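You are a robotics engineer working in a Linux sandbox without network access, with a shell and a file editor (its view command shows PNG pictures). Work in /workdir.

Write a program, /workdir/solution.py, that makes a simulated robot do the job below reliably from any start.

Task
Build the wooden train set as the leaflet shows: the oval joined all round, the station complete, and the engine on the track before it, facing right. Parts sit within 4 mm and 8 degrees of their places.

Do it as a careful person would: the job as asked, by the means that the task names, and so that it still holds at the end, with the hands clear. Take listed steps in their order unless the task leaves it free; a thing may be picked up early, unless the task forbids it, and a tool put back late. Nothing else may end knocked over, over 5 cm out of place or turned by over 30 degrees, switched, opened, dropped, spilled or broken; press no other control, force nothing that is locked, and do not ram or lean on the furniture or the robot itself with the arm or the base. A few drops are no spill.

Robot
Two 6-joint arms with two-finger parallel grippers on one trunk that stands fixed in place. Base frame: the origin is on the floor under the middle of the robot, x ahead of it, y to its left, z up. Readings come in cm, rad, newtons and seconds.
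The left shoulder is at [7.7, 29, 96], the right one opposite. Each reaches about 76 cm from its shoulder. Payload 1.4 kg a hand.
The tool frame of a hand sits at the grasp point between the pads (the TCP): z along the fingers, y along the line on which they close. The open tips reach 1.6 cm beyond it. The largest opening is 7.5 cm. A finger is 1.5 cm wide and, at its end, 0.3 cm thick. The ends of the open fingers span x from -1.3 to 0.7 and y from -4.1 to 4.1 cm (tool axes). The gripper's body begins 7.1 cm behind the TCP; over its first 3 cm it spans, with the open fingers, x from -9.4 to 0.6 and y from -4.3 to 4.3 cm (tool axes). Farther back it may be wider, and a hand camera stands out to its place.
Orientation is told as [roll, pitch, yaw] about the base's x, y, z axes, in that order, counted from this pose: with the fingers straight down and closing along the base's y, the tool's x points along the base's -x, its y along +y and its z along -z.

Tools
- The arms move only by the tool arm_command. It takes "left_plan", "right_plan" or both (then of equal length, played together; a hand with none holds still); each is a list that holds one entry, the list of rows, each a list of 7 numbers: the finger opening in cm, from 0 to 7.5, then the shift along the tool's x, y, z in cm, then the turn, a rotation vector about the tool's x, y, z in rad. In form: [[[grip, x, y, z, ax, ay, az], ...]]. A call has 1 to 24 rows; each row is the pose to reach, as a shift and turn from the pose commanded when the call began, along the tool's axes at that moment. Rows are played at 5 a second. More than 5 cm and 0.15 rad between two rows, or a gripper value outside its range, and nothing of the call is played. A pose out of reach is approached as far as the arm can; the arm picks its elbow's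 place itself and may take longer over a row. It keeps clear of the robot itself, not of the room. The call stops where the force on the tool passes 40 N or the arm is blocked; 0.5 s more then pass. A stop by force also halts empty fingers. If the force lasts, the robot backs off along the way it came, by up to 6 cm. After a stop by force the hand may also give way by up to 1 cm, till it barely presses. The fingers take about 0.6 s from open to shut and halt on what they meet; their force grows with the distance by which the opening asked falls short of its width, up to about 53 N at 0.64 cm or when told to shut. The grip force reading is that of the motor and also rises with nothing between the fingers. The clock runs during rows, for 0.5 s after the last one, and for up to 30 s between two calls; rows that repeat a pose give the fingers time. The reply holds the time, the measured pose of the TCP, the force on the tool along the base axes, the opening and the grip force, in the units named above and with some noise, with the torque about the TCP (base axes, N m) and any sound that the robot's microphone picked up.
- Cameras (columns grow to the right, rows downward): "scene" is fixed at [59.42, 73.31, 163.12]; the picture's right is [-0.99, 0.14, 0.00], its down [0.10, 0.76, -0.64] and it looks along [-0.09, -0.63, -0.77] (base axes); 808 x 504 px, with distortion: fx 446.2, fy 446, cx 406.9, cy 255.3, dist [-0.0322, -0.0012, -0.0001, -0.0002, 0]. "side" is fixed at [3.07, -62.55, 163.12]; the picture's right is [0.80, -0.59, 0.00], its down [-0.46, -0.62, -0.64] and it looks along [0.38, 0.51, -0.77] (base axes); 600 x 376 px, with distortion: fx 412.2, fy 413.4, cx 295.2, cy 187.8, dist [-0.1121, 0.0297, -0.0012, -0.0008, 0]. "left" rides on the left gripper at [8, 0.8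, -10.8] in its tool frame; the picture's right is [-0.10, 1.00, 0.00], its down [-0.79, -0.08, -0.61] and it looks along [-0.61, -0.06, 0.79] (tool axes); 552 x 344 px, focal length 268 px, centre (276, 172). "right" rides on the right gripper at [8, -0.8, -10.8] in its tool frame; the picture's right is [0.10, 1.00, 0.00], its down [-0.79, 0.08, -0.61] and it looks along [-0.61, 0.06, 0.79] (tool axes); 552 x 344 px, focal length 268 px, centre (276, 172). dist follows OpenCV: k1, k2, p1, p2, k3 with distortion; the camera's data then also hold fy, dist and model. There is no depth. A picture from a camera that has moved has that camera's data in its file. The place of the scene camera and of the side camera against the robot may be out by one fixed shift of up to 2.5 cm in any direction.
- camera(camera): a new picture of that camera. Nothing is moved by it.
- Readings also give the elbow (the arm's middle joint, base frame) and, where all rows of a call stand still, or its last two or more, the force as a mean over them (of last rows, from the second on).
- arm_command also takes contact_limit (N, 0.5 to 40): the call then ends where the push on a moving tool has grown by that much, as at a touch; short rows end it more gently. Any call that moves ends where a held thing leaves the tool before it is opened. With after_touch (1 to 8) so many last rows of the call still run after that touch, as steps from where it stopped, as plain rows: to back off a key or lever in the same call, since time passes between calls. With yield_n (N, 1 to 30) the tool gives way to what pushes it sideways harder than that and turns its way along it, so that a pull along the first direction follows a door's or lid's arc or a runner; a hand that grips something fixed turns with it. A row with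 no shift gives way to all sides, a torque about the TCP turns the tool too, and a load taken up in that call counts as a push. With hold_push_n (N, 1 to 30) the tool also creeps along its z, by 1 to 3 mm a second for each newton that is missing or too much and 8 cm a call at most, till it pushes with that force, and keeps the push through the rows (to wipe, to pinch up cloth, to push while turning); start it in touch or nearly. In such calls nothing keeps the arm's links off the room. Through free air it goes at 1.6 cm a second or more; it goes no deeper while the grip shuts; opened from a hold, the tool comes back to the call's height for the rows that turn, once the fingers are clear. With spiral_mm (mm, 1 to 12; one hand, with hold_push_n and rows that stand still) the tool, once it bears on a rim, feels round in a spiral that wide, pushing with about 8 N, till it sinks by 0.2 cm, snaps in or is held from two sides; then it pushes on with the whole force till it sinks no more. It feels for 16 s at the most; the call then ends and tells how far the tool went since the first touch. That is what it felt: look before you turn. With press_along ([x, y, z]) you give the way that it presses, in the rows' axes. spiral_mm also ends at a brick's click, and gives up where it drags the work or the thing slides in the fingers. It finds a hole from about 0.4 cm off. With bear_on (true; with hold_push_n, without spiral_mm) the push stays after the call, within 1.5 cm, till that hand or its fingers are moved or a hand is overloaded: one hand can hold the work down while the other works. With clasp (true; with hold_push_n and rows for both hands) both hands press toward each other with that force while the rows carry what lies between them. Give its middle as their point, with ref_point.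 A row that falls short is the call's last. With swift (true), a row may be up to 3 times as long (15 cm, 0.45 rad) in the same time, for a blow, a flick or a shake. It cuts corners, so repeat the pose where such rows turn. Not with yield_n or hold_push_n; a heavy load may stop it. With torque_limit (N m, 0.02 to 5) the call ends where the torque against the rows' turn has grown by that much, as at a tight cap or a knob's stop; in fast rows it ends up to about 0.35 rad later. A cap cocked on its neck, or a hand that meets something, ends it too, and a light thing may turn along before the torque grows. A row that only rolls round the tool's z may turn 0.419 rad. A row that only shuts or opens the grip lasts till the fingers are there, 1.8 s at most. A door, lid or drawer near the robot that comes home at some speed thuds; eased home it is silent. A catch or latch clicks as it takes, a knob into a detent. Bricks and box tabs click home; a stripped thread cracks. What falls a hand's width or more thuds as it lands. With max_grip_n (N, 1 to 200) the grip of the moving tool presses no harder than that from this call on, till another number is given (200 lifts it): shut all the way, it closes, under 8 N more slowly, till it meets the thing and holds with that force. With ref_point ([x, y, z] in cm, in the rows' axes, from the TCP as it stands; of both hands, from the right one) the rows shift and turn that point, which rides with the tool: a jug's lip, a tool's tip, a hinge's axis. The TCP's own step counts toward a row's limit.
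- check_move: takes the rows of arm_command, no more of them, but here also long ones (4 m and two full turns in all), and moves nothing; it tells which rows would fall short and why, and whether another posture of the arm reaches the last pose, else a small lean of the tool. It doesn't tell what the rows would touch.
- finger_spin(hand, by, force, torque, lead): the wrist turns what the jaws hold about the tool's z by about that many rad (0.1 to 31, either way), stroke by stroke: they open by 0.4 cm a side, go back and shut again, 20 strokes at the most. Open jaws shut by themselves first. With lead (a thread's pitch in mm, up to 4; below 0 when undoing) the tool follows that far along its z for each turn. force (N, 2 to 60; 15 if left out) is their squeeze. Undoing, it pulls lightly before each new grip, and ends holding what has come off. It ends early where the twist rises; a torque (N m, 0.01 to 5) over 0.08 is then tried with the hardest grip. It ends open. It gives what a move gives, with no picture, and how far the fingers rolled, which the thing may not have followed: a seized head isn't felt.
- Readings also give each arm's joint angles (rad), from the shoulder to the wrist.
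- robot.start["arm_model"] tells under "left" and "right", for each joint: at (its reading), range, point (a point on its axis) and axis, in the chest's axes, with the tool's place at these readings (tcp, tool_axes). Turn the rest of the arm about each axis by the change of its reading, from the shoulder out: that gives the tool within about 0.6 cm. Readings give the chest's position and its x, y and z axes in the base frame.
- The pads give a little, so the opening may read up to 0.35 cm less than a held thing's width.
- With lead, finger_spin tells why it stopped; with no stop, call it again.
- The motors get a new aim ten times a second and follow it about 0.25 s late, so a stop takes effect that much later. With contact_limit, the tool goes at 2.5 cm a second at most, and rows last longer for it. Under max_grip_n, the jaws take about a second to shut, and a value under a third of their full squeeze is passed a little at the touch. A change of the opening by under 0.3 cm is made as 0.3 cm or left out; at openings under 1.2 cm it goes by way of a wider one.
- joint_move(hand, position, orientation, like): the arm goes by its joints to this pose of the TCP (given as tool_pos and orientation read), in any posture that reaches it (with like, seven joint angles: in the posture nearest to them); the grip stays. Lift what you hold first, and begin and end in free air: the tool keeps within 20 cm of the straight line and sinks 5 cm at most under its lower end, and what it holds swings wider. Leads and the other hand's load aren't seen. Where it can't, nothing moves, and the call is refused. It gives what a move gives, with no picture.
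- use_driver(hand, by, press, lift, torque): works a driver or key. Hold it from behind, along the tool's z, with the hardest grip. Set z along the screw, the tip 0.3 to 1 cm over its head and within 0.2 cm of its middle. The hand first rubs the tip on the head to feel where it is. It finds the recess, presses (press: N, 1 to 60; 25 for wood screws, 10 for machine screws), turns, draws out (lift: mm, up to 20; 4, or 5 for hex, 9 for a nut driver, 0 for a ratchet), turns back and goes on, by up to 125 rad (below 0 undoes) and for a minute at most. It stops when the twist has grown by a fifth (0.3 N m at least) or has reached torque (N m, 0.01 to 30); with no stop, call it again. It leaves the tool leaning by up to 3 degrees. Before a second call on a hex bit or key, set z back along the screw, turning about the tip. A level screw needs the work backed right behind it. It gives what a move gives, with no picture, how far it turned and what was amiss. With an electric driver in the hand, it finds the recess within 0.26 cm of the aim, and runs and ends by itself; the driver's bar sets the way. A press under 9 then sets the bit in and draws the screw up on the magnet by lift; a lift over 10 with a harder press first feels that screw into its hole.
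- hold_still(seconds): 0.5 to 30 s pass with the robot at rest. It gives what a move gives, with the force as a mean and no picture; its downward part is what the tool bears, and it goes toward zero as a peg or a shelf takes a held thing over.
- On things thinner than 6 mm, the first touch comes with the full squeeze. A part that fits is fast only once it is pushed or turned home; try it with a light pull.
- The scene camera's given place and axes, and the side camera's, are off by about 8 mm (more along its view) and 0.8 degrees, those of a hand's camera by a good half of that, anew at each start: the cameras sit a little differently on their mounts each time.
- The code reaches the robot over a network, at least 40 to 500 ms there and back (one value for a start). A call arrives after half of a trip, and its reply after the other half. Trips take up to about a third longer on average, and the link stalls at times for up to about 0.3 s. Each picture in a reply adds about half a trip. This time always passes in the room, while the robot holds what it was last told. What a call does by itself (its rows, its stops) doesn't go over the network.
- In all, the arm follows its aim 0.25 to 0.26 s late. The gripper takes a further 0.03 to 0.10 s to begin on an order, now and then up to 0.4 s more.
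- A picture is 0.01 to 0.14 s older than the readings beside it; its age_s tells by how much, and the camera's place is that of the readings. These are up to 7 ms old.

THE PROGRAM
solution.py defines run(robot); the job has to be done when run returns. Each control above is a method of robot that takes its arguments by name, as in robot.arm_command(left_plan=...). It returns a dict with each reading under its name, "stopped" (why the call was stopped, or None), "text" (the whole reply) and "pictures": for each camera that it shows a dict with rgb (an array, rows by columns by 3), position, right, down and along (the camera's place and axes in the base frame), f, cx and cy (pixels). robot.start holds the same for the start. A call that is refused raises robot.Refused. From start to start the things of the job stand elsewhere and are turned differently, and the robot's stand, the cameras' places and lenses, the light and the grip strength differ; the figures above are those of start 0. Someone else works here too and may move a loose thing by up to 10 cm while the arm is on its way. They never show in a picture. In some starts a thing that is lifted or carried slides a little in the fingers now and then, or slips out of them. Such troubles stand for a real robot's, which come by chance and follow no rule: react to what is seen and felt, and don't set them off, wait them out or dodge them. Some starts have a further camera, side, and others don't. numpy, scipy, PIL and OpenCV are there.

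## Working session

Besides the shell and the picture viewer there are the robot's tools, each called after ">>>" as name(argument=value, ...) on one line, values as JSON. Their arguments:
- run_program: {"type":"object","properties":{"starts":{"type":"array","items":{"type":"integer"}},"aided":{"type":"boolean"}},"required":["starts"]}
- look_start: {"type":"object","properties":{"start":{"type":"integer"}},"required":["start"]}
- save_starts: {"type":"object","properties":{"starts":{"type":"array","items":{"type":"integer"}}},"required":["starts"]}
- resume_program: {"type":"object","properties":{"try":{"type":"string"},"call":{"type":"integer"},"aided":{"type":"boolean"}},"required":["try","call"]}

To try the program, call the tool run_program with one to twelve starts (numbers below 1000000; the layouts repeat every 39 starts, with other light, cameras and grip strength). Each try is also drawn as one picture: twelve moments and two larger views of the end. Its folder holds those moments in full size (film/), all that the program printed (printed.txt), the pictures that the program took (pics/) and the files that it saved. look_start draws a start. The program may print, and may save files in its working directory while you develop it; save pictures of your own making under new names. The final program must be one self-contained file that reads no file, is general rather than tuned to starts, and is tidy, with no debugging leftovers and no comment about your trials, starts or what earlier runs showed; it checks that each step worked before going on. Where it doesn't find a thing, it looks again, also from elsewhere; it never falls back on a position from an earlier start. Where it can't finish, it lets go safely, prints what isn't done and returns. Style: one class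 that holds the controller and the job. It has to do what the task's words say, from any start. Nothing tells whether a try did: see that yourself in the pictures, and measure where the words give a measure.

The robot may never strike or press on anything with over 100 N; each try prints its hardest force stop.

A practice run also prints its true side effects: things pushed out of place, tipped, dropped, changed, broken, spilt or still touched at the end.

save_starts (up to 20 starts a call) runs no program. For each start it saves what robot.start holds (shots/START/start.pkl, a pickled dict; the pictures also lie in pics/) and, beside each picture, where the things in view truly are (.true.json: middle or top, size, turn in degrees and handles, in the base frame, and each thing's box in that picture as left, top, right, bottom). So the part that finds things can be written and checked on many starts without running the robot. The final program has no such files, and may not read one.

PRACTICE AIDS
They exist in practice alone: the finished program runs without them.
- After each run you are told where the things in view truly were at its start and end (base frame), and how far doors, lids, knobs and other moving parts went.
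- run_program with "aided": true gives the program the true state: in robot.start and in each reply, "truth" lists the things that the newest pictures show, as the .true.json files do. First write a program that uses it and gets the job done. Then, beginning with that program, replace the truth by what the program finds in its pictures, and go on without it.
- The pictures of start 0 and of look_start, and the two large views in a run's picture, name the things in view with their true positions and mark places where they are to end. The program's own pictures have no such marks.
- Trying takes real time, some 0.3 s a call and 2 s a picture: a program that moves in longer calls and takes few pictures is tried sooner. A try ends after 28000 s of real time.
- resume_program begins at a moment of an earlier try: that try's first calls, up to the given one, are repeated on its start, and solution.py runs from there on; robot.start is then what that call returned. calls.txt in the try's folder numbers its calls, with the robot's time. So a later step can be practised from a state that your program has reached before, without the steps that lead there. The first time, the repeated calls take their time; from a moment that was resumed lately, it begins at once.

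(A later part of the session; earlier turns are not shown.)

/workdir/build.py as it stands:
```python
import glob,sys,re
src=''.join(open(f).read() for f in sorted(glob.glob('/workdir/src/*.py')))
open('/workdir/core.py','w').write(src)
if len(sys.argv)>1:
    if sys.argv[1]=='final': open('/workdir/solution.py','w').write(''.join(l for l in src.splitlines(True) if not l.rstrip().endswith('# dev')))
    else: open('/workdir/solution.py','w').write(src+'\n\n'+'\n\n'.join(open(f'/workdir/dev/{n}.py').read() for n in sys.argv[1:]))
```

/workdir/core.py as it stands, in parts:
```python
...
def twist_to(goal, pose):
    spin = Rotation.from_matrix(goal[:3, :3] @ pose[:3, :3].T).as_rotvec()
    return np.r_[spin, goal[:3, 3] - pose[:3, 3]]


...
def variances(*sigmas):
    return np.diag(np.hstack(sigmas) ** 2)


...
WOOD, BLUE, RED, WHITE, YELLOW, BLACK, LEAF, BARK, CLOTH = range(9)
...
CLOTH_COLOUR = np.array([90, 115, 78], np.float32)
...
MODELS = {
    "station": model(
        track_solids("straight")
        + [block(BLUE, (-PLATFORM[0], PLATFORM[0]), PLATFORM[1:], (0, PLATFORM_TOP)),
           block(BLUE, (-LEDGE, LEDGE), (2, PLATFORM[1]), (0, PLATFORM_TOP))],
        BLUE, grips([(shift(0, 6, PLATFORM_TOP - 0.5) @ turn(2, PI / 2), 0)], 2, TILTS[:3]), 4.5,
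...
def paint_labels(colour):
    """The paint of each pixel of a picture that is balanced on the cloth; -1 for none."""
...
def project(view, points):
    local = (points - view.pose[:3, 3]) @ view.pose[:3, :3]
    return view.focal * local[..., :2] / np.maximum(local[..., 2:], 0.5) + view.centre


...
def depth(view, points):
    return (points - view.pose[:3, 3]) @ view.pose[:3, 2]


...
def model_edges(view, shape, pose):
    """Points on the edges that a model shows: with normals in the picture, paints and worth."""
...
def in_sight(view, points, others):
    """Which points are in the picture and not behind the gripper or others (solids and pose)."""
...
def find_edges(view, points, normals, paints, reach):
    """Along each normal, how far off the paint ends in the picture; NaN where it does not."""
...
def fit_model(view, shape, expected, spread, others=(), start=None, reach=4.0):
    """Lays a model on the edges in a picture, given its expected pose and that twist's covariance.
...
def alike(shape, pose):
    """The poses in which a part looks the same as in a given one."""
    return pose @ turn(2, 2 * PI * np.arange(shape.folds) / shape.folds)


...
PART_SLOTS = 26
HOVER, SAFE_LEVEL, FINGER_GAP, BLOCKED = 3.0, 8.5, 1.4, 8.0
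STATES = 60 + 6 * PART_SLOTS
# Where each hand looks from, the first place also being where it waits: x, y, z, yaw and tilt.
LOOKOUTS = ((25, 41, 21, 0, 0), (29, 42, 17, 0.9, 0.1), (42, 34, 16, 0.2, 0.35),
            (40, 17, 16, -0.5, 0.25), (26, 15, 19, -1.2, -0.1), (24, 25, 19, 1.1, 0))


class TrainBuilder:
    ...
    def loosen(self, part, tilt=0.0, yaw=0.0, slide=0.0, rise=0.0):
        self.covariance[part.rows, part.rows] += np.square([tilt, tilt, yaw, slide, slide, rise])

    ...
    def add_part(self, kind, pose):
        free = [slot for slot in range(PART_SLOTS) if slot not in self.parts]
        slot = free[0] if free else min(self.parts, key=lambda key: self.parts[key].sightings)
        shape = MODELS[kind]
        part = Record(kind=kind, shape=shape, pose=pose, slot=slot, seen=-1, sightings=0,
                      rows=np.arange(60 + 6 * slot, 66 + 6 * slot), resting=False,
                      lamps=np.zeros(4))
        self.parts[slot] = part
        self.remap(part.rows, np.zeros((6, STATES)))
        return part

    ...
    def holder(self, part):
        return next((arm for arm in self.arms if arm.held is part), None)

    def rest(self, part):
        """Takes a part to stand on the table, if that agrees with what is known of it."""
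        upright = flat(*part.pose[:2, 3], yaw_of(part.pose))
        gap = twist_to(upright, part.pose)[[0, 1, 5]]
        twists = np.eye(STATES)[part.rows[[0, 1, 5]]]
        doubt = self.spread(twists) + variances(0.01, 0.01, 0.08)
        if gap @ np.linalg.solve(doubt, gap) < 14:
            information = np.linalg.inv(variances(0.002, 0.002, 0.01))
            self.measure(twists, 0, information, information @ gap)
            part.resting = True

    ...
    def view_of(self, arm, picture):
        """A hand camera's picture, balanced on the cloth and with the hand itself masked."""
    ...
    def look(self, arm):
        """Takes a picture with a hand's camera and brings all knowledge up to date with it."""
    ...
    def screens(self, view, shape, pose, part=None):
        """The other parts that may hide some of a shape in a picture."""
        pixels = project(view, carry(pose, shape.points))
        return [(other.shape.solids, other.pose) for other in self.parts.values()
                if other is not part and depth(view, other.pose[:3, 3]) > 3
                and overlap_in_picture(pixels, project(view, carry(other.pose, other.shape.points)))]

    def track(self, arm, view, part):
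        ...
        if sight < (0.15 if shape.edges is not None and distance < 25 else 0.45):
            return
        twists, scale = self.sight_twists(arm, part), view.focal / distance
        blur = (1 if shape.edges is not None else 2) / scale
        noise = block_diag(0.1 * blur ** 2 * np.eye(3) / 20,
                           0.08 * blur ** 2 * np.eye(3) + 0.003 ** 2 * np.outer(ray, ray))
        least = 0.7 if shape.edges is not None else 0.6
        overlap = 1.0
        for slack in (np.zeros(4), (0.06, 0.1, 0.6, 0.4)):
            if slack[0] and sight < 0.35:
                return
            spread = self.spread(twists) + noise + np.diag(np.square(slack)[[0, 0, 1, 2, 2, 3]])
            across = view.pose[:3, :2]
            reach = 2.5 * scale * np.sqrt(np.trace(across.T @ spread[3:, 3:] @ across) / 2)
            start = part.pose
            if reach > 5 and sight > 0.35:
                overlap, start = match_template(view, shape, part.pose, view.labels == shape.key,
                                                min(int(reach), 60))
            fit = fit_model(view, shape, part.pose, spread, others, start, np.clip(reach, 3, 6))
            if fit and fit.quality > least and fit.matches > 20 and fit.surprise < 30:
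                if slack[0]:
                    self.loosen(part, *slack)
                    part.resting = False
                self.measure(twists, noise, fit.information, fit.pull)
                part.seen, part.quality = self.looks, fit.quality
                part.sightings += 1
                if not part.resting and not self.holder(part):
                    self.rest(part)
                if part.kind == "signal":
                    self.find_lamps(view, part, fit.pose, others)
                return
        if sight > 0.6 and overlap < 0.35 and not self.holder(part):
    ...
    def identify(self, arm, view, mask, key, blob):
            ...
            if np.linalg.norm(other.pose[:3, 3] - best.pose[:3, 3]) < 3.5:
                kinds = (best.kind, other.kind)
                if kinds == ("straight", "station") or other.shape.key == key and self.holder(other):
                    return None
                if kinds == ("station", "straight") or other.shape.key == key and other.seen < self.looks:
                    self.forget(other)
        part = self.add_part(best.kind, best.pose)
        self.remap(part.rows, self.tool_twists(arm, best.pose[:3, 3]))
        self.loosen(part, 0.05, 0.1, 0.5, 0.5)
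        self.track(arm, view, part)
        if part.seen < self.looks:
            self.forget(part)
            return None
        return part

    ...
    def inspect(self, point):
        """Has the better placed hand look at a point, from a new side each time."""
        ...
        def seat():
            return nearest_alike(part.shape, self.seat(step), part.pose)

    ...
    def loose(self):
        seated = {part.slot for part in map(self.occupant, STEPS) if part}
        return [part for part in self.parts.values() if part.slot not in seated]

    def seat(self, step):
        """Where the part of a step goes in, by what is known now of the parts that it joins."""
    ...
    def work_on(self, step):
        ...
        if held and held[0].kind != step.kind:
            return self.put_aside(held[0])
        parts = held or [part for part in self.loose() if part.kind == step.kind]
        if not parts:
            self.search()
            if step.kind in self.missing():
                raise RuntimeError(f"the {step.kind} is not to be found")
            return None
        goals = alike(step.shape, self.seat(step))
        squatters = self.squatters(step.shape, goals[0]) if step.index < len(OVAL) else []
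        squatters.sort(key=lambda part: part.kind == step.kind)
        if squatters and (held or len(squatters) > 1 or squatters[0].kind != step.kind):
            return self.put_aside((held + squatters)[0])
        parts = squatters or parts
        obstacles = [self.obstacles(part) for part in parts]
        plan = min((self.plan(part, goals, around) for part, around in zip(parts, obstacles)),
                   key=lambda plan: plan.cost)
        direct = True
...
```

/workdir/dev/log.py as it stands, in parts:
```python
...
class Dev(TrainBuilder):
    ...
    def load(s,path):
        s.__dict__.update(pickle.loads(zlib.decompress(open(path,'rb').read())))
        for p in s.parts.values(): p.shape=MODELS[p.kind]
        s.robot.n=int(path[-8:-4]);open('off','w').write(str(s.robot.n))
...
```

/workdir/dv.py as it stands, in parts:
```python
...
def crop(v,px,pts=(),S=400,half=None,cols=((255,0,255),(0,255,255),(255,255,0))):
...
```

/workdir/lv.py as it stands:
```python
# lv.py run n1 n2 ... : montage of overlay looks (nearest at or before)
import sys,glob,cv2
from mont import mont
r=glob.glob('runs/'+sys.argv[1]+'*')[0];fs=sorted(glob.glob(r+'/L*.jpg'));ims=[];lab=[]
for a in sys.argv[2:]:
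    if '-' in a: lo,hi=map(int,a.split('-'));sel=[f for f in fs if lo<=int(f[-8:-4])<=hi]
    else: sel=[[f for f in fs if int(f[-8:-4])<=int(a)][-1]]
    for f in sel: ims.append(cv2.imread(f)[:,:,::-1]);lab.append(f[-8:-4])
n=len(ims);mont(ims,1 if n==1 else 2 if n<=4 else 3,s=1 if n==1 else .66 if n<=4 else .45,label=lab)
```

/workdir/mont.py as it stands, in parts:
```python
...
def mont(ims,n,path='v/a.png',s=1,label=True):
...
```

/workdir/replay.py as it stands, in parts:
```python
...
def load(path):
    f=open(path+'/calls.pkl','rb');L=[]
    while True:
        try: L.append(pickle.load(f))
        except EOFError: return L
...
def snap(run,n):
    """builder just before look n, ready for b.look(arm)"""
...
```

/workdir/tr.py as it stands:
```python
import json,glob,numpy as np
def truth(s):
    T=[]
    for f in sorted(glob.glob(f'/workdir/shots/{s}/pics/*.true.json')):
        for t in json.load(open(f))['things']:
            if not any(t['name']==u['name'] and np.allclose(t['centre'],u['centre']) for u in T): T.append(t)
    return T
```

View /workdir/v/a.png

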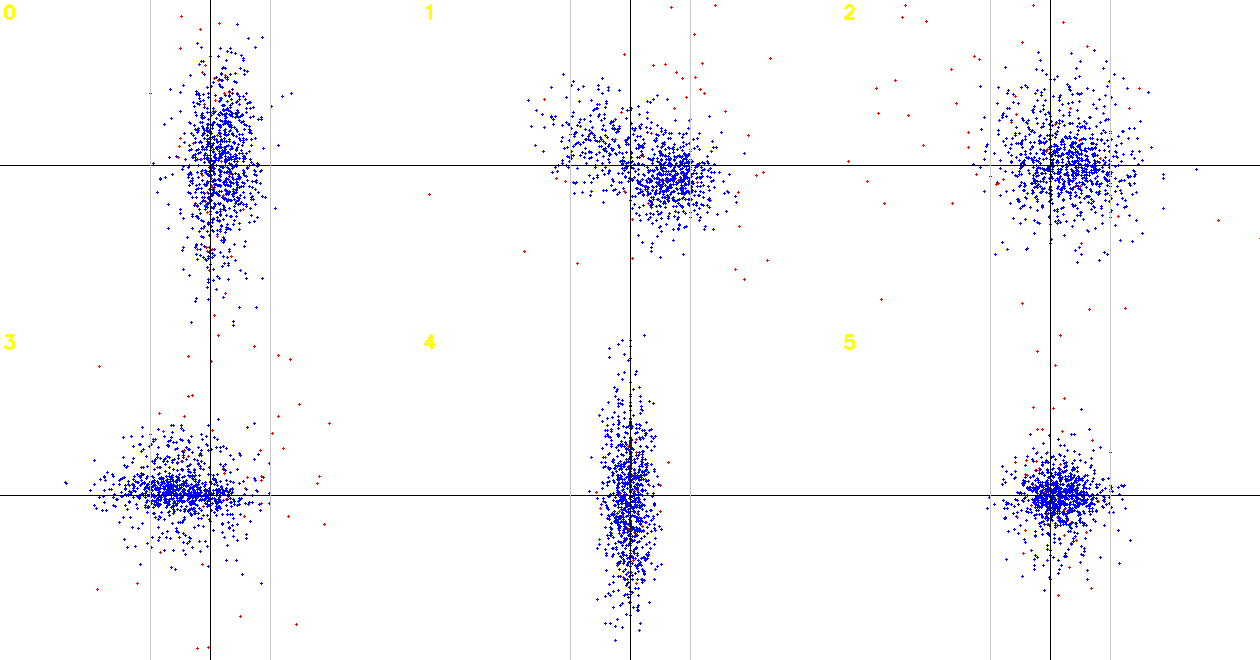

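```bash
cd /workdir && cat > ed.py <<'E'
class F:
    def __init__(s,n):
        import glob;s.p=glob.glob('/workdir/src/'+n+'*')[0];s.s=open(s.p).read()
    def rep(s,a,b):
        assert s.s.count(a)==1,(s.s.count(a),a);s.s=s.s.replace(a,b);open(s.p,'w').write(s.s);return s
    def between(s,a,b,new):
        """replace from the start of a up to the start of b"""
        assert s.s.count(a)==1,(s.s.count(a),a);i=s.s.index(a);j=s.s.index(b,i+1) if b else len(s.s);s.s=s.s[:i]+new+s.s[j:];open(s.p,'w').write(s.s);return s
E
python3 - <<'E'
from ed import F
f=F('50')
f.rep("""        for slack in (np.zeros(4), (0.06, 0.1, 0.6, 0.4)):
            if slack[0] and sight < 0.35:
                return
""","""        for slack in SLACKS[:3 if distance < NEAR else 2]:
            if slack.any() and sight < 0.35:
                return
""")
f.rep("""                if slack[0]:
                    self.loosen(part, *slack)
                    part.resting = False
""","""                self.loosen(part, *slack)
                part.resting &= not slack[0]
""")
f.rep("""        self.loosen(part, 0.05, 0.1, 0.5, 0.5)
""","""        self.loosen(part, 0.05, 0.1, 0.5, 0.5)
        if depth(view, best.pose[:3, 3]) > NEAR:
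            self.rest(part, np.inf)
""")
f.rep("def rest(self, part):","def rest(self, part, gate=14.0):")
f.rep("< 14:","< gate:")
f.rep("""STATES = 60 + 6 * PART_SLOTS
""","""STATES = 60 + 6 * PART_SLOTS
# How far a part may be from where it is expected, if need be: tilt, turn, slide and rise. Only a
# camera that is near can tell the last of these.
SLACKS, NEAR = np.array([(0, 0, 0, 0), (0, 0.1, 0.6, 0), (0.06, 0.1, 0.6, 0.4)]), 30.0
""")
f=F('60')
f.rep("""        goals = alike(step.shape, self.seat(step))
""","""        for part in self.loose():
            if not part.resting and not held and part.doubts < 2:
                part.doubts += 1
                return self.inspect(part.pose[:3, 3])
        goals = alike(step.shape, self.seat(step))
""")
f=F('50')
f.rep("resting=False,\n","resting=False, doubts=0,\n")
E
sed -i "s/for p in s.parts.values(): p.shape=MODELS\[p.kind\]/for p in s.parts.values(): p.shape=MODELS[p.kind];p.__dict__.setdefault('doubts',0)/" dev/log.py
python3 build.py rec log main;  echo /workdir/runs/019_start9/S0383.pkl > resume.txt; grep -n "^383\|^ *193 " runs/019_start9/calls.txt; head -3 runs/019_start9/calls.txt; tail -2 runs/019_start9/calls.txt
```

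```text
193:193 287.2 s camera
383:383 550.0 s camera
1 1.4 s joint_move
2 2.8 s joint_move
3 4.5 s arm_command
395 563.1 s camera
396 566.8 s arm_command
```

>>> resume_program(try="019_start9", call=383)

```text
start 9: the program ran to its end; ended at 749 s after 154 calls; force stops 0; side effects: rail signal is still touched; picture: runs/020_start9/film.png
truly, at the start (base frame, cm): toy station middle [35.5, 13.5, 74.9], turned -86.0 degrees; curved track middle [50.5, -13.8, 74.6], turned 163.0 degrees; curved track middle [46.0, -4.0, 74.6], turned 169.0 degrees; curved track middle [40.0, -16.3, 74.6], turned -101.0 degrees; curved track middle [27.9, -9.8, 74.6], turned -90.0 degrees; straight track middle [36.0, -29.2, 74.6], turned -12.0 degrees; curved track middle [39.6, 58.3, 74.6], turned 6.0 degrees; curved track middle [58.1, 35.9, 74.6], turned -82.0 degrees; curved track middle [44.2, 30.5, 74.6], turned -32.0 degrees; curved track middle [33.0, 41.8, 74.6], turned -47.0 degrees; toy engine middle [26.3, 56.5, 76.6], turned 76.0 degrees; roof post middle [47.9, 7.2, 77.0], turned 112.0 degrees; roof post middle [61.4, -32.7, 77.0], turned -171.0 degrees; toy signal middle [54.5, -25.1, 77.5], turned -95.0 degrees; toy tree middle [52.0, 59.6, 77.3], turned -42.0 degrees; toy tree middle [48.7, -23.2, 77.3], turned -131.0 degrees
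truly, at the end (base frame, cm): toy station middle [30.3, 6.3, 74.9], turned -89.0 degrees; curved track middle [26.3, 16.9, 74.6], turned -113.0 degrees; curved track middle [40.0, -9.4, 74.6], turned 24.0 degrees; curved track middle [44.9, -3.8, 74.6], turned 68.0 degrees; curved track middle [26.9, -5.0, 74.6], turned -67.0 degrees; straight track middle [45.6, 7.6, 74.6], turned 92.0 degrees; curved track middle [31.4, 22.6, 74.6], turned -156.0 degrees; curved track middle [44.2, 18.1, 74.6], turned 113.0 degrees; curved track middle [38.7, 23.1, 74.6], turned 158.0 degrees; curved track middle [32.5, -9.9, 74.6], turned -21.0 degrees; toy engine middle [25.4, 6.2, 77.5], turned -88.0 degrees; roof post middle [35.4, 32.3, 77.0], turned 127.0 degrees; roof post middle [61.4, -32.7, 77.0], turned -171.0 degrees; toy signal middle [25.3, -39.8, 92.4], turned -5.0 degrees; toy tree middle [52.0, 59.6, 77.3], turned -42.0 degrees; toy tree middle [48.7, -23.2, 77.3], turned -131.0 degrees
84 lead=[ 1.  5. -2.  0. -0.  0.]
  [434] home engine d=[-0.9  1.6 -0.4]mm rot=[-0.1  0.   0.1] q=0.84 lead=[ 1. 14. -9.  1.  0. -1.]
  [434] settle engine d=[-0.9  1.6 -0.4]mm rot=[-0.1  0.   0.1] q=0.84 lead=[ 1. 14. -9.  1.  0. -1.]
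  [436] settle engine d=[ 0.5 -0.6  1.6]mm rot=[-0.3 -0.1  0. ] q=0.87 lead=[ 3. 10. -5.  1.  2.  1.]
  [439] after engine d=[-0.3 -0.5 -0.3]mm rot=[0.1 0.2 1. ] q=0.82 lead=[ 1. -7. -2. -3. -1.  1.]
[439 t=631] step 11 signal [ 52.99 -26.06] 0.4605926889433238 True
  [447] grip signal d=[1.6 0.9 0.7]mm rot=[ 0.2 -0.3  0.1] q=0.90 lead=[-2. -7.  3. -7. -2. -3.]
  [449] held signal d=[ 0.6 -1.1  0.4]mm rot=[-0.2 -0.5  0.2] q=0.97 lead=[-2. -5.  0. -3.  2. -5.]
  [451] lifted signal d=[ 0.6 -1.   0.4]mm rot=[-0.1 -0.5  0.1] q=1.00 lead=[ 2. -7. -2. -1.  0.  2.]
  [458] hover signal d=[-2.1 -0.9 16.4]mm rot=[-0.2  0.1 -0.1] q=0.99 lead=[-4. 10.  1. -7. -1. -8.]
Trying again: the signal is not where it was expected
[464 t=668] step 11 signal [28.66 -1.43] 0.1829448772644952 True
  [470] hover signal d=[-1.3 -2.  15.4]mm rot=[-0.3 -0.   0. ] q=0.97 lead=[-2.  9. -4. -2. -4. -1.]
Trying again: the signal is not where it was expected
[476 t=681] step 11 signal [28.63 -1.58] 0.18371969941999586 True
  [482] hover signal d=[ 0.5 -0.5 14.6]mm rot=[-0.1 -0.2 -0.1] q=0.97 lead=[ 0.  4. -2.  3. -4. -2.]
Trying again: the signal is not where it was expected
[488 t=693] step 11 signal [28.56 -1.49] 0.1838951512391545 True
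  [494] hover signal d=[-0.7 -0.3 14.5]mm rot=[-0.1  0.1 -0. ] q=0.97 lead=[-1.  5.  3. -2.  1. -1.]
Trying again: the signal is not where it was expected
[500 t=706] step 11 signal [28.6  -1.46] 0.18399891075367836 True
  [506] hover signal d=[-0.7 -0.4 15.1]mm rot=[-0.2  0.1 -0. ] q=0.96 lead=[ 0.  4.  3. -4. -0. -1.]
Trying again: the signal is not where it was expected
[512 t=718] step 11 signal [28.6  -1.46] 0.18400509942394078 True
  [518] hover signal d=[ 0.1  0.8 16.5]mm rot=[ 0. -0. -0.] q=0.97 lead=[-1.  4.  7. -6.  0. -2.]
Trying again: the signal is not where it was expected
[524 t=730] step 11 signal [28.46 -1.64] 0.18396773533654004 True
  [530] hover signal d=[-0.5 -0.  14.4]mm rot=[-0.1  0.1 -0. ] q=0.97 lead=[-3.  2.  1. -1.  1. -2.]
Trying again: the signal is not where it was expected
[537 t=748] END sta 0.0/0.0/0, cur 1.1/0.1/0, cur 2.7/0.0/1, cur 3.4/0.0/1, cur 2.7/0.0/0, str 3.1/-0.0/1, cur 3.0/0.0/0, cur 3.7/-0.0/1, cur 2.4/-0.0/1, cur 1.8/0.0/1, eng 0.9/-0.3/1, SIGNAL, TREE, TREE, POST, POST, ROOF
```

```bash
cd /workdir; cut -c1-130 runs/020_start9/printed.txt | head -32; python3 lv.py 020 430-464
```

```text
[386 t=557] step 9 curve [ 44.1  -16.83] 3.2723978829510068 True
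  [395] grip curve d=[ 1.1 -0.6  0.4]mm rot=[ 0.2 -0.2 -0. ] q=1.00 lead=[-5. -7.  4. -7. -2. -3.]
  [397] held curve d=[0.2 1.4 0.4]mm rot=[ 0.3 -0.  -2.8] q=0.96 lead=[-3. -2. -3.  2. -2. -1.]
  [399] lifted curve d=[0.1 1.5 0.5]mm rot=[ 0.3  0.  -2.8] q=0.93 lead=[  1.  -3. -13.   5.   2.  -1.]
  [405] hover curve d=[-0.3 -1.7 12.7]mm rot=[-0.6  0.3 -0. ] q=0.95 lead=[  1.  -4.  12. -12.   0.  -1.]
  [408] home curve d=[-0.1 -0.8  0.4]mm rot=[-0.1  0.1  0.1] q=0.94 lead=[ -2.  14.  -4. -10.  -2.  -2.]
  [408] settle curve d=[-0.1 -0.8  0.4]mm rot=[-0.1  0.1  0.1] q=0.94 lead=[ -2.  14.  -4. -10.  -2.  -2.]
  [411] after curve d=[ 1.1 -0.7  0. ]mm rot=[-0.  -0.  -1.4] q=0.95 lead=[ -2.   2. -19.   2.  -1.  -2.]
[411 t=589] step 10 engine [26.66 56.26] 0.3013586528503669 True
  [420] grip engine d=[-0.3  0.9  1.3]mm rot=[ 0.1 -0.2  0. ] q=0.94 lead=[-5.  0. -3.  3. -2. -4.]
  [422] held engine d=[0.3 0.8 1.2]mm rot=[ 0.1 -0.1 -0.2] q=0.95 lead=[-5.  0. -3.  3. -2. -4.]
  [424] lifted engine d=[0.3 0.9 1.1]mm rot=[ 0.1 -0.1 -0.2] q=0.93 lead=[-0. -7. -4.  4. -0.  1.]
  [431] hover engine d=[-0.7  1.9  5.2]mm rot=[0.1 0.1 0.1] q=0.84 lead=[ 1.  5. -2.  0. -0.  0.]
  [434] home engine d=[-0.9  1.6 -0.4]mm rot=[-0.1  0.   0.1] q=0.84 lead=[ 1. 14. -9.  1.  0. -1.]
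  [434] settle engine d=[-0.9  1.6 -0.4]mm rot=[-0.1  0.   0.1] q=0.84 lead=[ 1. 14. -9.  1.  0. -1.]
  [436] settle engine d=[ 0.5 -0.6  1.6]mm rot=[-0.3 -0.1  0. ] q=0.87 lead=[ 3. 10. -5.  1.  2.  1.]
  [439] after engine d=[-0.3 -0.5 -0.3]mm rot=[0.1 0.2 1. ] q=0.82 lead=[ 1. -7. -2. -3. -1.  1.]
[439 t=631] step 11 signal [ 52.99 -26.06] 0.4605926889433238 True
  [447] grip signal d=[1.6 0.9 0.7]mm rot=[ 0.2 -0.3  0.1] q=0.90 lead=[-2. -7.  3. -7. -2. -3.]
  [449] held signal d=[ 0.6 -1.1  0.4]mm rot=[-0.2 -0.5  0.2] q=0.97 lead=[-2. -5.  0. -3.  2. -5.]
  [451] lifted signal d=[ 0.6 -1.   0.4]mm rot=[-0.1 -0.5  0.1] q=1.00 lead=[ 2. -7. -2. -1.  0.  2.]
  [458] hover signal d=[-2.1 -0.9 16.4]mm rot=[-0.2  0.1 -0.1] q=0.99 lead=[-4. 10.  1. -7. -1. -8.]
Trying again: the signal is not where it was expected
[464 t=668] step 11 signal [28.66 -1.43] 0.1829448772644952 True
  [470] hover signal d=[-1.3 -2.  15.4]mm rot=[-0.3 -0.   0. ] q=0.97 lead=[-2.  9. -4. -2. -4. -1.]
Trying again: the signal is not where it was expected
[476 t=681] step 11 signal [28.63 -1.58] 0.18371969941999586 True
  [482] hover signal d=[ 0.5 -0.5 14.6]mm rot=[-0.1 -0.2 -0.1] q=0.97 lead=[ 0.  4. -2.  3. -4. -2.]
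Trying again: the signal is not where it was expected
[488 t=693] step 11 signal [28.56 -1.49] 0.1838951512391545 True
  [494] hover signal d=[-0.7 -0.3 14.5]mm rot=[-0.1  0.1 -0. ] q=0.97 lead=[-1.  5.  3. -2.  1. -1.]
Trying again: the signal is not where it was expected
```

View /workdir/v/a.png

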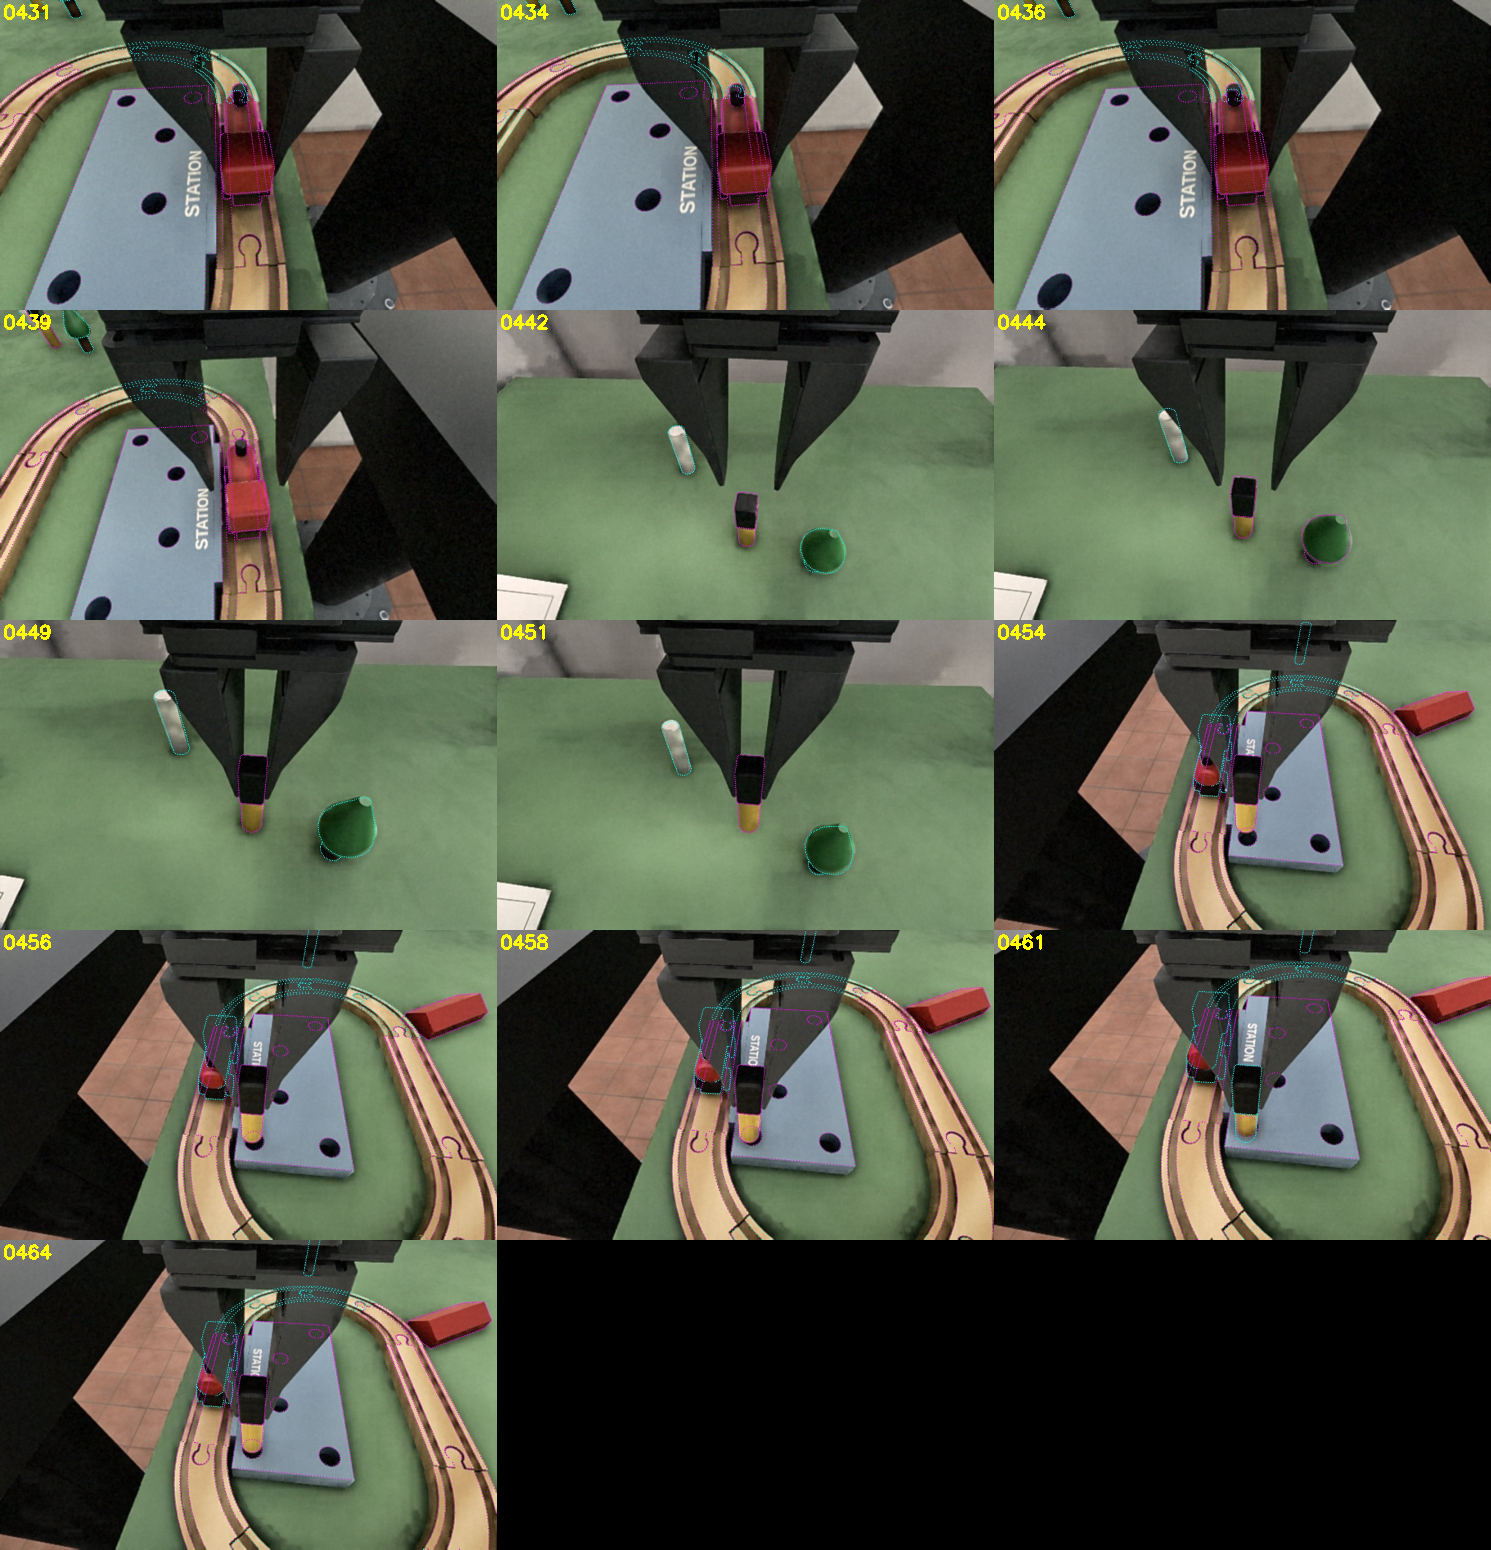

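```bash
cd /workdir && ls runs/020_start9/film | head -30; python3 - <<'E'
from replay import *
import core
for n in (458,461,473):
    b,arm,pic=snap('020',n);v=b.view_of(arm,pic);p=arm.held
    oth=b.screens(v,p.shape,p.pose,p);print(n,'sight',in_sight(v,model_edges(v,p.shape,p.pose)[0],oth).mean())
    f=fit_model(v,p.shape,p.pose,variances([.02]*3,[.1]*3),oth,None,3);print(f.quality,f.matches,f.surprise,p.lamps)
E
```

```text
00_277s.png
01_311s.png
02_329s.png
03_369s.png
04_410s.png
05_459s.png
06_484s.png
07_538s.png
08_597s.png
09_664s.png
10_699s.png
11_749s.png
458 sight 0.5619834710743802
0.9852941176470589 67 0.04659345377640378 [ 0.    -8.286 -0.938 -0.143]
461 sight 0.36065573770491804
0.9767441860465116 42 0.024255590424741565 [ 0.    -9.175 -0.938 -0.143]
473 sight 0.371900826446281
0.9333333333333333 42 0.1473688588794573 [  0.    -12.731  -0.938  -0.143]
```

```bash
cd /workdir && cat > t17.py <<'E'
from replay import *
ims=[]
for n in (442,444,449,451):
    b,arm,pic=snap('020',n);v=b.look(arm);v.rgb=pic['rgb']
    for kind in ('tree','post'):
        p=min((p for p in b.parts.values() if p.kind==kind),key=lambda p:np.linalg.norm(p.pose[:3,3]-v.pose[:3,3]))
        f=fit_model(v,p.shape,p.pose,variances([.01]*3,[.2]*3),(),None,4)
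        P,N,pa,w=model_edges(v,p.shape,f.pose);px=project(v,P);o=find_edges(v,P,N,pa,3)
        print(n,kind,round(f.quality,2),round(f.sight,2),f.matches,round(f.surprise,1),p.seen==b.looks,(twist_to(f.pose,p.pose)[3:]*10).round(1))
        ims.append(crop(v,px,[px,px+o[:,None]*N],S=360))
mont(ims,4,s=1)
E
python3 t17.py; cat shape.py; cat t8.py
```

```text
442 tree 0.54 1.0 50 1.7 False [1.  0.6 2.1]
442 post 0.53 0.82 29 0.1 False [ 0.3  0.4 -0.2]
444 tree 0.57 1.0 59 1.7 True [0.6 1.3 2. ]
444 post 0.36 0.68 18 0.3 False [-0.1  0.6 -0.9]
449 tree 0.46 1.0 59 4.0 False [1.7 1.3 3.3]
449 post 0.45 0.75 30 0.5 False [1.1 0.3 0.7]
451 tree 0.55 1.0 56 1.5 False [ 0.4 -0.3  2.2]
451 post 0.38 1.0 28 0.5 False [ 0.4 -0.9  1. ]
# generic shape fitter: builder(params)->[(paint,points)], views with free poses
from dv import *
import core
def lat(profile,pose=np.eye(4)):
    a=np.arange(20)*PI/10
    return carry(pose,np.vstack([np.c_[1.008*r*np.cos(a),1.008*r*np.sin(a),z+0*a] for r,z in profile]))
def blk(xs,ys,zs,b=0.):
    c=np.array(list(product(xs,ys,zs)),float);i=b*np.sign(c.mean(0)-c);return np.vstack([c+i*(1-a) for a in np.eye(3)])
def outl(view,bodies,pose):
    sol=[solid(pa,pts) for pa,pts in bodies];F=[];base=0
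    for k,(pa,pts) in enumerate(bodies):
        px=project(view,carry(pose,pts));ring=cv2.convexHull(px.astype('f4'),returnPoints=False).ravel();ring=np.r_[ring,ring[0]]
        sp=np.diff(px[ring],axis=0);ln=np.linalg.norm(sp,axis=1)+1e-9;en=np.cumsum(ln);mk=np.arange(1.,en[-1],1.5);sd=np.searchsorted(en,mk)
        F.append(np.c_[ring[sd]+base,ring[sd+1]+base,(en[sd]-mk)/ln[sd],sp[sd][:,::-1]*[1,-1]/ln[sd,None],np.full(len(sd),k)]);base+=len(pts)
    F=np.vstack(F);A=np.vstack([b[1] for b in bodies]);i,j,w,n,own=F[:,0].astype(int),F[:,1].astype(int),F[:,2:3],F[:,3:5],F[:,5].astype(int)
    p=carry(pose,w*A[i]+(1-w)*A[j]);paints=np.array([b[0] for b in bodies]);px=project(view,p);oth=own[:,None]!=np.arange(len(sol))
    before=entry_depths(view,sol,pose,px)<depth(view,p)[:,None]-.04;beside=np.isfinite(entry_depths(view,sol,pose,px+1.5*n))
    k=~(oth&(before|beside&(paints==paints[own,None]))).any(1)
    return p[k],n[k],paints[own[k]],F[k,:3]
def fit_shape(build,P0,S0,views,poses,sig,reaches=(4,3,2,2,1.6,1.6),keep=None,verbose=True,prior=None):
    names=list(P0);x=np.array([P0[k] for k in names],float);x0=x.copy();s=np.array([S0.get(k,S0['*']) for k in names])
    poses0=[p.copy() for p in (prior or poses)];poses=[p.copy() for p in poses];N=len(x)
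    for reach in reaches:
        data=[]
        for v,P in zip(views,poses):
            p,n,pa,own=outl(v,build(dict(zip(names,x)),v),P);ok=in_sight(v,p,())
            if keep: ok&=keep(carry(inverse(P),p),v)
            p,n,pa,own=p[ok],n[ok],pa[ok],own[ok];px=project(v,p);off=find_edges(v,px,n,pa,reach);ok=np.isfinite(off)
            data.append((px[ok]+off[ok,None]*n[ok],n[ok],own[ok],p[ok]))
        for it in range(3):
            H=np.diag(1/s**2);g=(x0-x)/s**2;back=[];allr=[]
            for v,P,Pz,(m,n,own,p) in zip(views,poses,poses0,data):
                def res(x):
                    A=np.vstack([b[1] for b in build(dict(zip(names,x)),v)]);w=own[:,2:]
                    return ((m-project(v,carry(P,w*A[own[:,0].astype(int)]+(1-w)*A[own[:,1].astype(int)])))*n).sum(1)
                r=res(x);A=np.array([(r-res(x+.01*e))/.01 for e in np.eye(N)]).T;B=edge_motion(v,p,n,P[:3,3]);allr.append(r)
                w=1/(1+(r/max(.35,reach/4))**2)**2/.4**2
                Hb=B.T@(w[:,None]*B)+np.diag(1/np.array(sig)**2);gb=B.T@(w*r)-twist_to(P,Pz)/np.array(sig)**2;C=A.T@(w[:,None]*B)
                H+=A.T@(w[:,None]*A)-C@np.linalg.solve(Hb,C.T);g+=A.T@(w*r)-C@np.linalg.solve(Hb,gb);back.append((Hb,gb,C))
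            dx=np.linalg.solve(H,g);x+=dx
            poses=[nudge(P,np.linalg.solve(Hb,gb-C.T@dx)) for P,(Hb,gb,C) in zip(poses,back)]
        r=np.concatenate(allr)
        if verbose: print('reach',reach,'n',len(r),'mad %.3f'%np.median(abs(r)),'in %.2f'%(abs(r)<.7).mean())
    sd=np.sqrt(np.diag(np.linalg.inv(H)))
    print(', '.join('%s=%.3f(%.2f)'%t for t in zip(names,x,sd)))
    return dict(zip(names,x)),poses,data
from shape import *
L=pickle.load(open('runs/006_start0/log.pkl','rb'))
L8=pickle.load(open('runs/008_start8/log.pkl','rb'))
T=[tpose(t) for t in truth(0)]
ims=[]
def go(k,build,P0,S0,idx,Q,show,L=L):
    V=[];P=[];sh=MODELS[k]
    for i in idx:
        r=L[i];v=mkview(r['pictures'][r.get('hand','left')])
        sc,P1=match_template(v,sh,Q,v.labels==sh.key,30);f=fit_model(v,sh,P1,variances([.03,.03,.08],[1,1,1]),reach=6);V.append(v);P.append(f.pose)
    p,P,data=fit_shape(build,P0,S0,V,P,[.03,.03,.1]+[1]*3,reaches=(5,4,3,3,2,2,1.6,1.6),verbose=False)
    for i in show:
        v=V[i];q,n,pa,_=outl(v,build(p,v),P[i]);px=project(v,q)
        ims.append(crop(v,px,[px[::2],data[i][0][::2]],S=400))
def roof(p,v): return [(RED,np.array([(x,y,z) for x in (-4.8,4.8) for y,z in ((-p['w'],0),(-p['w'],p['e']),(0,p['h']),(p['w'],p['e']),(p['w'],0))]))]
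go('roof',roof,dict(w=2.1,e=1.2,h=2.6),{'*':.3},(15,16,17,19,20),flat(48,45,.25),(0,1,2,3))
def sig(p,v): return [(YELLOW,lat(((p['r']-p['c'],0),(p['r'],p['c']),(p['r'],p['z0']+.05)))),(BLACK,blk((-p['x'],p['x']),(-p['y'],p['y']),(p['z0'],7),p['b']))]
go('signal',sig,dict(r=.75,c=.1,z0=4.4,x=.75,y=.7,b=.1),{'*':.2,'c':.05},(22,23,24,25),[P for k,P in T if k=='signal'][0],(0,1,2,3))
def tree(p,v): return [(BARK,lat(((p['r']-.1,0),(p['r'],.1),(p['r'],p['z0']+.05)))),(LEAF,lat(((p['r0'],p['z0']),(p['r1'],p['z1']),(1.6,p['z2']),(p['r3'],p['z3']),(p['r4'],6.6))))]
go('tree',tree,dict(r=.75,z0=2.4,r0=1.0,r1=1.45,z1=2.7,z2=3.4,r3=1.3,z3=4.5,r4=.3),{'*':.2},(22,23,24,26,27),[P for k,P in T if k=='tree'][1],(0,1,3,4))
mont(ims,4)
```

View /workdir/v/a.png

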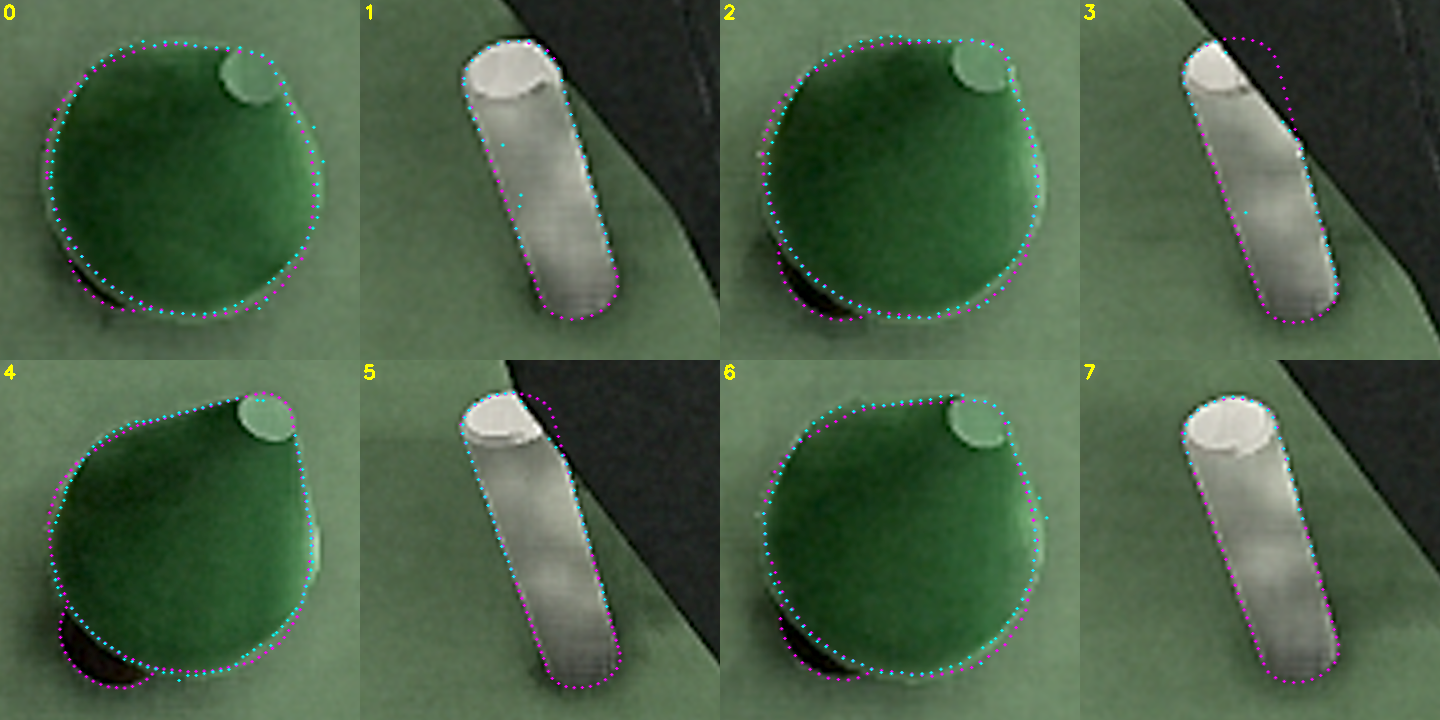

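```bash
cd /workdir && cat > t18.py <<'E'
# collect views of outline parts from recorded runs -> obs.pkl
from replay import *
O=[]
for run,step in (('017',3),('019',1),('020',1),('016',2)):
    r=glob.glob('runs/'+run+'*')[0]
    for f in sorted(glob.glob(r+'/K*.pkl'))[:200][::step]:
        n=int(f[-8:-4])
        try: b,arm,pic=snap(run,n)
        except Exception as e: continue
        for p in b.parts.values(): p.__dict__.setdefault('doubts',0)
        v=b.look(arm)
        for p in b.parts.values():
            if p.shape.edges is None and 4<depth(v,p.pose[:3,3])<50:
                oth=b.screens(v,p.shape,p.pose,p)
                if abs((project(v,p.pose[:3,3])-v.centre)/v.centre).max()<1.2 and in_sight(v,model_edges(v,p.shape,p.pose)[0],oth).mean()>.45:
                    O.append((run,n,p.kind,p.pose.copy(),[(k.kind,k.pose.copy()) for k in b.parts.values() if k is not p and any(k.pose is o[1] for o in oth)],v.pose.copy(),pic['rgb'],arm.cloth,np.packbits(v.hidden),v.focal,v.centre,b.holder(p) is not None))
pickle.dump(O,open('obs.pkl','wb'));print(len(O))
E
cat > obs.py <<'E'
from dv import *
def observations(kinds=None,file='obs.pkl'):
    for run,n,kind,P,oth,C,rgb,cloth,hid,f,c,held in pickle.load(open(file,'rb')):
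        if kinds and kind not in kinds: continue
        col=cv2.GaussianBlur(rgb.astype('f4'),(0,0),.6)*(CLOTH_COLOUR/cloth).astype('f4')
        v=Record(pose=C,focal=f,centre=c,colour=col,rgb=rgb,labels=paint_labels(col),hidden=np.unpackbits(hid).reshape(344,552)>0)
        yield Record(run=run,n=n,kind=kind,pose=P,others=[(MODELS[k].solids,Q) for k,Q in oth],view=v,held=held,d=depth(v,P[:3,3]))
if __name__=='__main__':
    R={}
    for o in observations():
        f=fit_model(o.view,MODELS[o.kind],o.pose,variances([.01,.01,.03],[.15]*3),o.others,None,4)
        R.setdefault((o.kind,o.d<25),[]).append((f.quality if f else 0,np.linalg.norm(twist_to(f.pose,o.pose)[3:]) if f else 0))
    for k in sorted(R): a=np.array(R[k]);print(k,len(a),np.percentile(a[:,0],(5,15,50,85)).round(2),'shift mm',(10*np.percentile(a[:,1],(50,90))).round(1))
E
time python3 t18.py; python3 obs.py
```

```text
252
('engine', np.False_) 2 [0.77 0.78 0.79 0.8 ] shift mm [0.3 0.3]
('engine', np.True_) 13 [0.78 0.78 0.84 0.94] shift mm [0.6 0.8]
('post', np.False_) 36 [0.36 0.48 0.7  0.79] shift mm [0.3 1.1]
('post', np.True_) 17 [0.51 0.58 0.71 0.95] shift mm [0.3 1.1]
('roof', np.False_) 47 [0.59 0.64 0.71 0.82] shift mm [0.4 0.7]
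('roof', np.True_) 7 [0.87 0.94 1.   1.  ] shift mm [0.4 0.6]
('signal', np.False_) 5 [0.7  0.71 0.84 0.91] shift mm [0.4 0.6]
('signal', np.True_) 61 [0.73 0.82 0.93 0.97] shift mm [0.3 1.6]
('tree', np.False_) 12 [0.46 0.61 0.69 0.8 ] shift mm [0.5 0.9]
('tree', np.True_) 52 [0.5  0.59 0.68 0.71] shift mm [1.8 2.4]
real	0m29.275s
user	0m29.414s
sys	0m0.725s
```

```bash
cd /workdir && python3 - <<'E'
from ed import F
f=F('30')
f.between("# For each paint: a mix","CLOTH_COLOUR =","""# For each paint: a mix of red, green and blue, and the least value that this has on the paint.
PAINT_MIX = np.array([[1, 0, 0], [0, 0, 1], [1, -1, 0], [0.5, -0.85, 0.5], [1, 0, -1],
                      [-0.2, -0.7, -0.1], [-1.7, 1.3, 0], [1.2, -1.2, 0]], np.float32)
PAINT_LEAST = np.array([95, 90, 15, 0, 40, -65, 10, -12])
# Mixes for brightness and for the two ways in which a colour can differ from that of the cloth.
TONES = np.array([[0.25, 0.5, 0.25], [1.5, -1.17, 0], [0, -1.02, 1.5]], np.float32)
""")
f=F('40')
f.rep("""    \"\"\"Along each normal, how far off the paint ends in the picture; NaN where it does not.\"\"\"
""","""    \"\"\"Along each normal, how far off the paint ends in the picture; NaN where it does not. Top
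    faces end where their mix falls, other paints at any change of colour.\"\"\"
""")
f.rep("""    slope = level[:, 2:-4] - level[:, 4:-2]
""","""    change = np.linalg.norm((colours[:, 2:-4] - colours[:, 4:-2]) @ TONES.T, axis=2)
    slope = np.where(np.isin(paints, (WOOD, BLUE, BLACK))[:, None], level[:, 2:-4] - level[:, 4:-2],
                     change)
""")
f.rep("np.minimum(least, 0.45 * least)","np.minimum(least, 0.45 * least)")
E
python3 build.py; python3 obs.py
cat > t19.py <<'E'
from obs import *
from shape import *
import sys
kind=sys.argv[1];O=[o for o in observations([kind])];O.sort(key=lambda o:o.d);ims=[]
for o in O[::max(1,len(O)//12)][:12]:
    m=MODELS[kind];v=o.view;f=fit_model(v,m,o.pose,variances([.01,.01,.03],[.15]*3),o.others,None,4)
    P,N,pa,w=model_edges(v,m,f.pose);k=in_sight(v,P,o.others);P,N,pa=P[k],N[k],pa[k];px=project(v,P);of=find_edges(v,P,N,pa,2)
    ims.append(crop(v,px,[px,px+of[:,None]*N],S=300));print(o.run,o.n,round(o.d),round(f.quality,2),end='; ')
mont(ims,4,s=1)
E
python3 t19.py tree
```

```text
('engine', np.False_) 2 [0.83 0.83 0.84 0.85] shift mm [0.4 0.5]
('engine', np.True_) 13 [0.79 0.8  0.88 0.93] shift mm [0.5 0.6]
('post', np.False_) 36 [0.83 0.88 0.93 1.  ] shift mm [0.5 1.5]
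('post', np.True_) 17 [0.61 0.66 0.88 0.95] shift mm [0.5 1.2]
('roof', np.False_) 47 [0.7  0.87 0.91 0.97] shift mm [0.2 0.5]
('roof', np.True_) 7 [0.88 0.96 0.99 1.  ] shift mm [0.2 0.5]
('signal', np.False_) 5 [0.77 0.82 0.93 0.96] shift mm [0.4 0.5]
('signal', np.True_) 61 [0.77 0.84 0.94 0.97] shift mm [0.4 1.5]
('tree', np.False_) 12 [0.82 0.85 0.87 0.92] shift mm [0.5 0.9]
('tree', np.True_) 52 [0.63 0.7  0.73 0.79] shift mm [1.8 2.7]
019 282 16 0.64; 020 449 17 0.67; 017 433 17 0.72; 017 239 17 0.75; 017 495 17 0.71; 017 366 18 0.74; 017 317 18 0.74; 017 450 18 0.75; 017 417 18 0.72; 020 444 19 0.55; 019 339 21 0.79; 020 386 27 0.88; 
```

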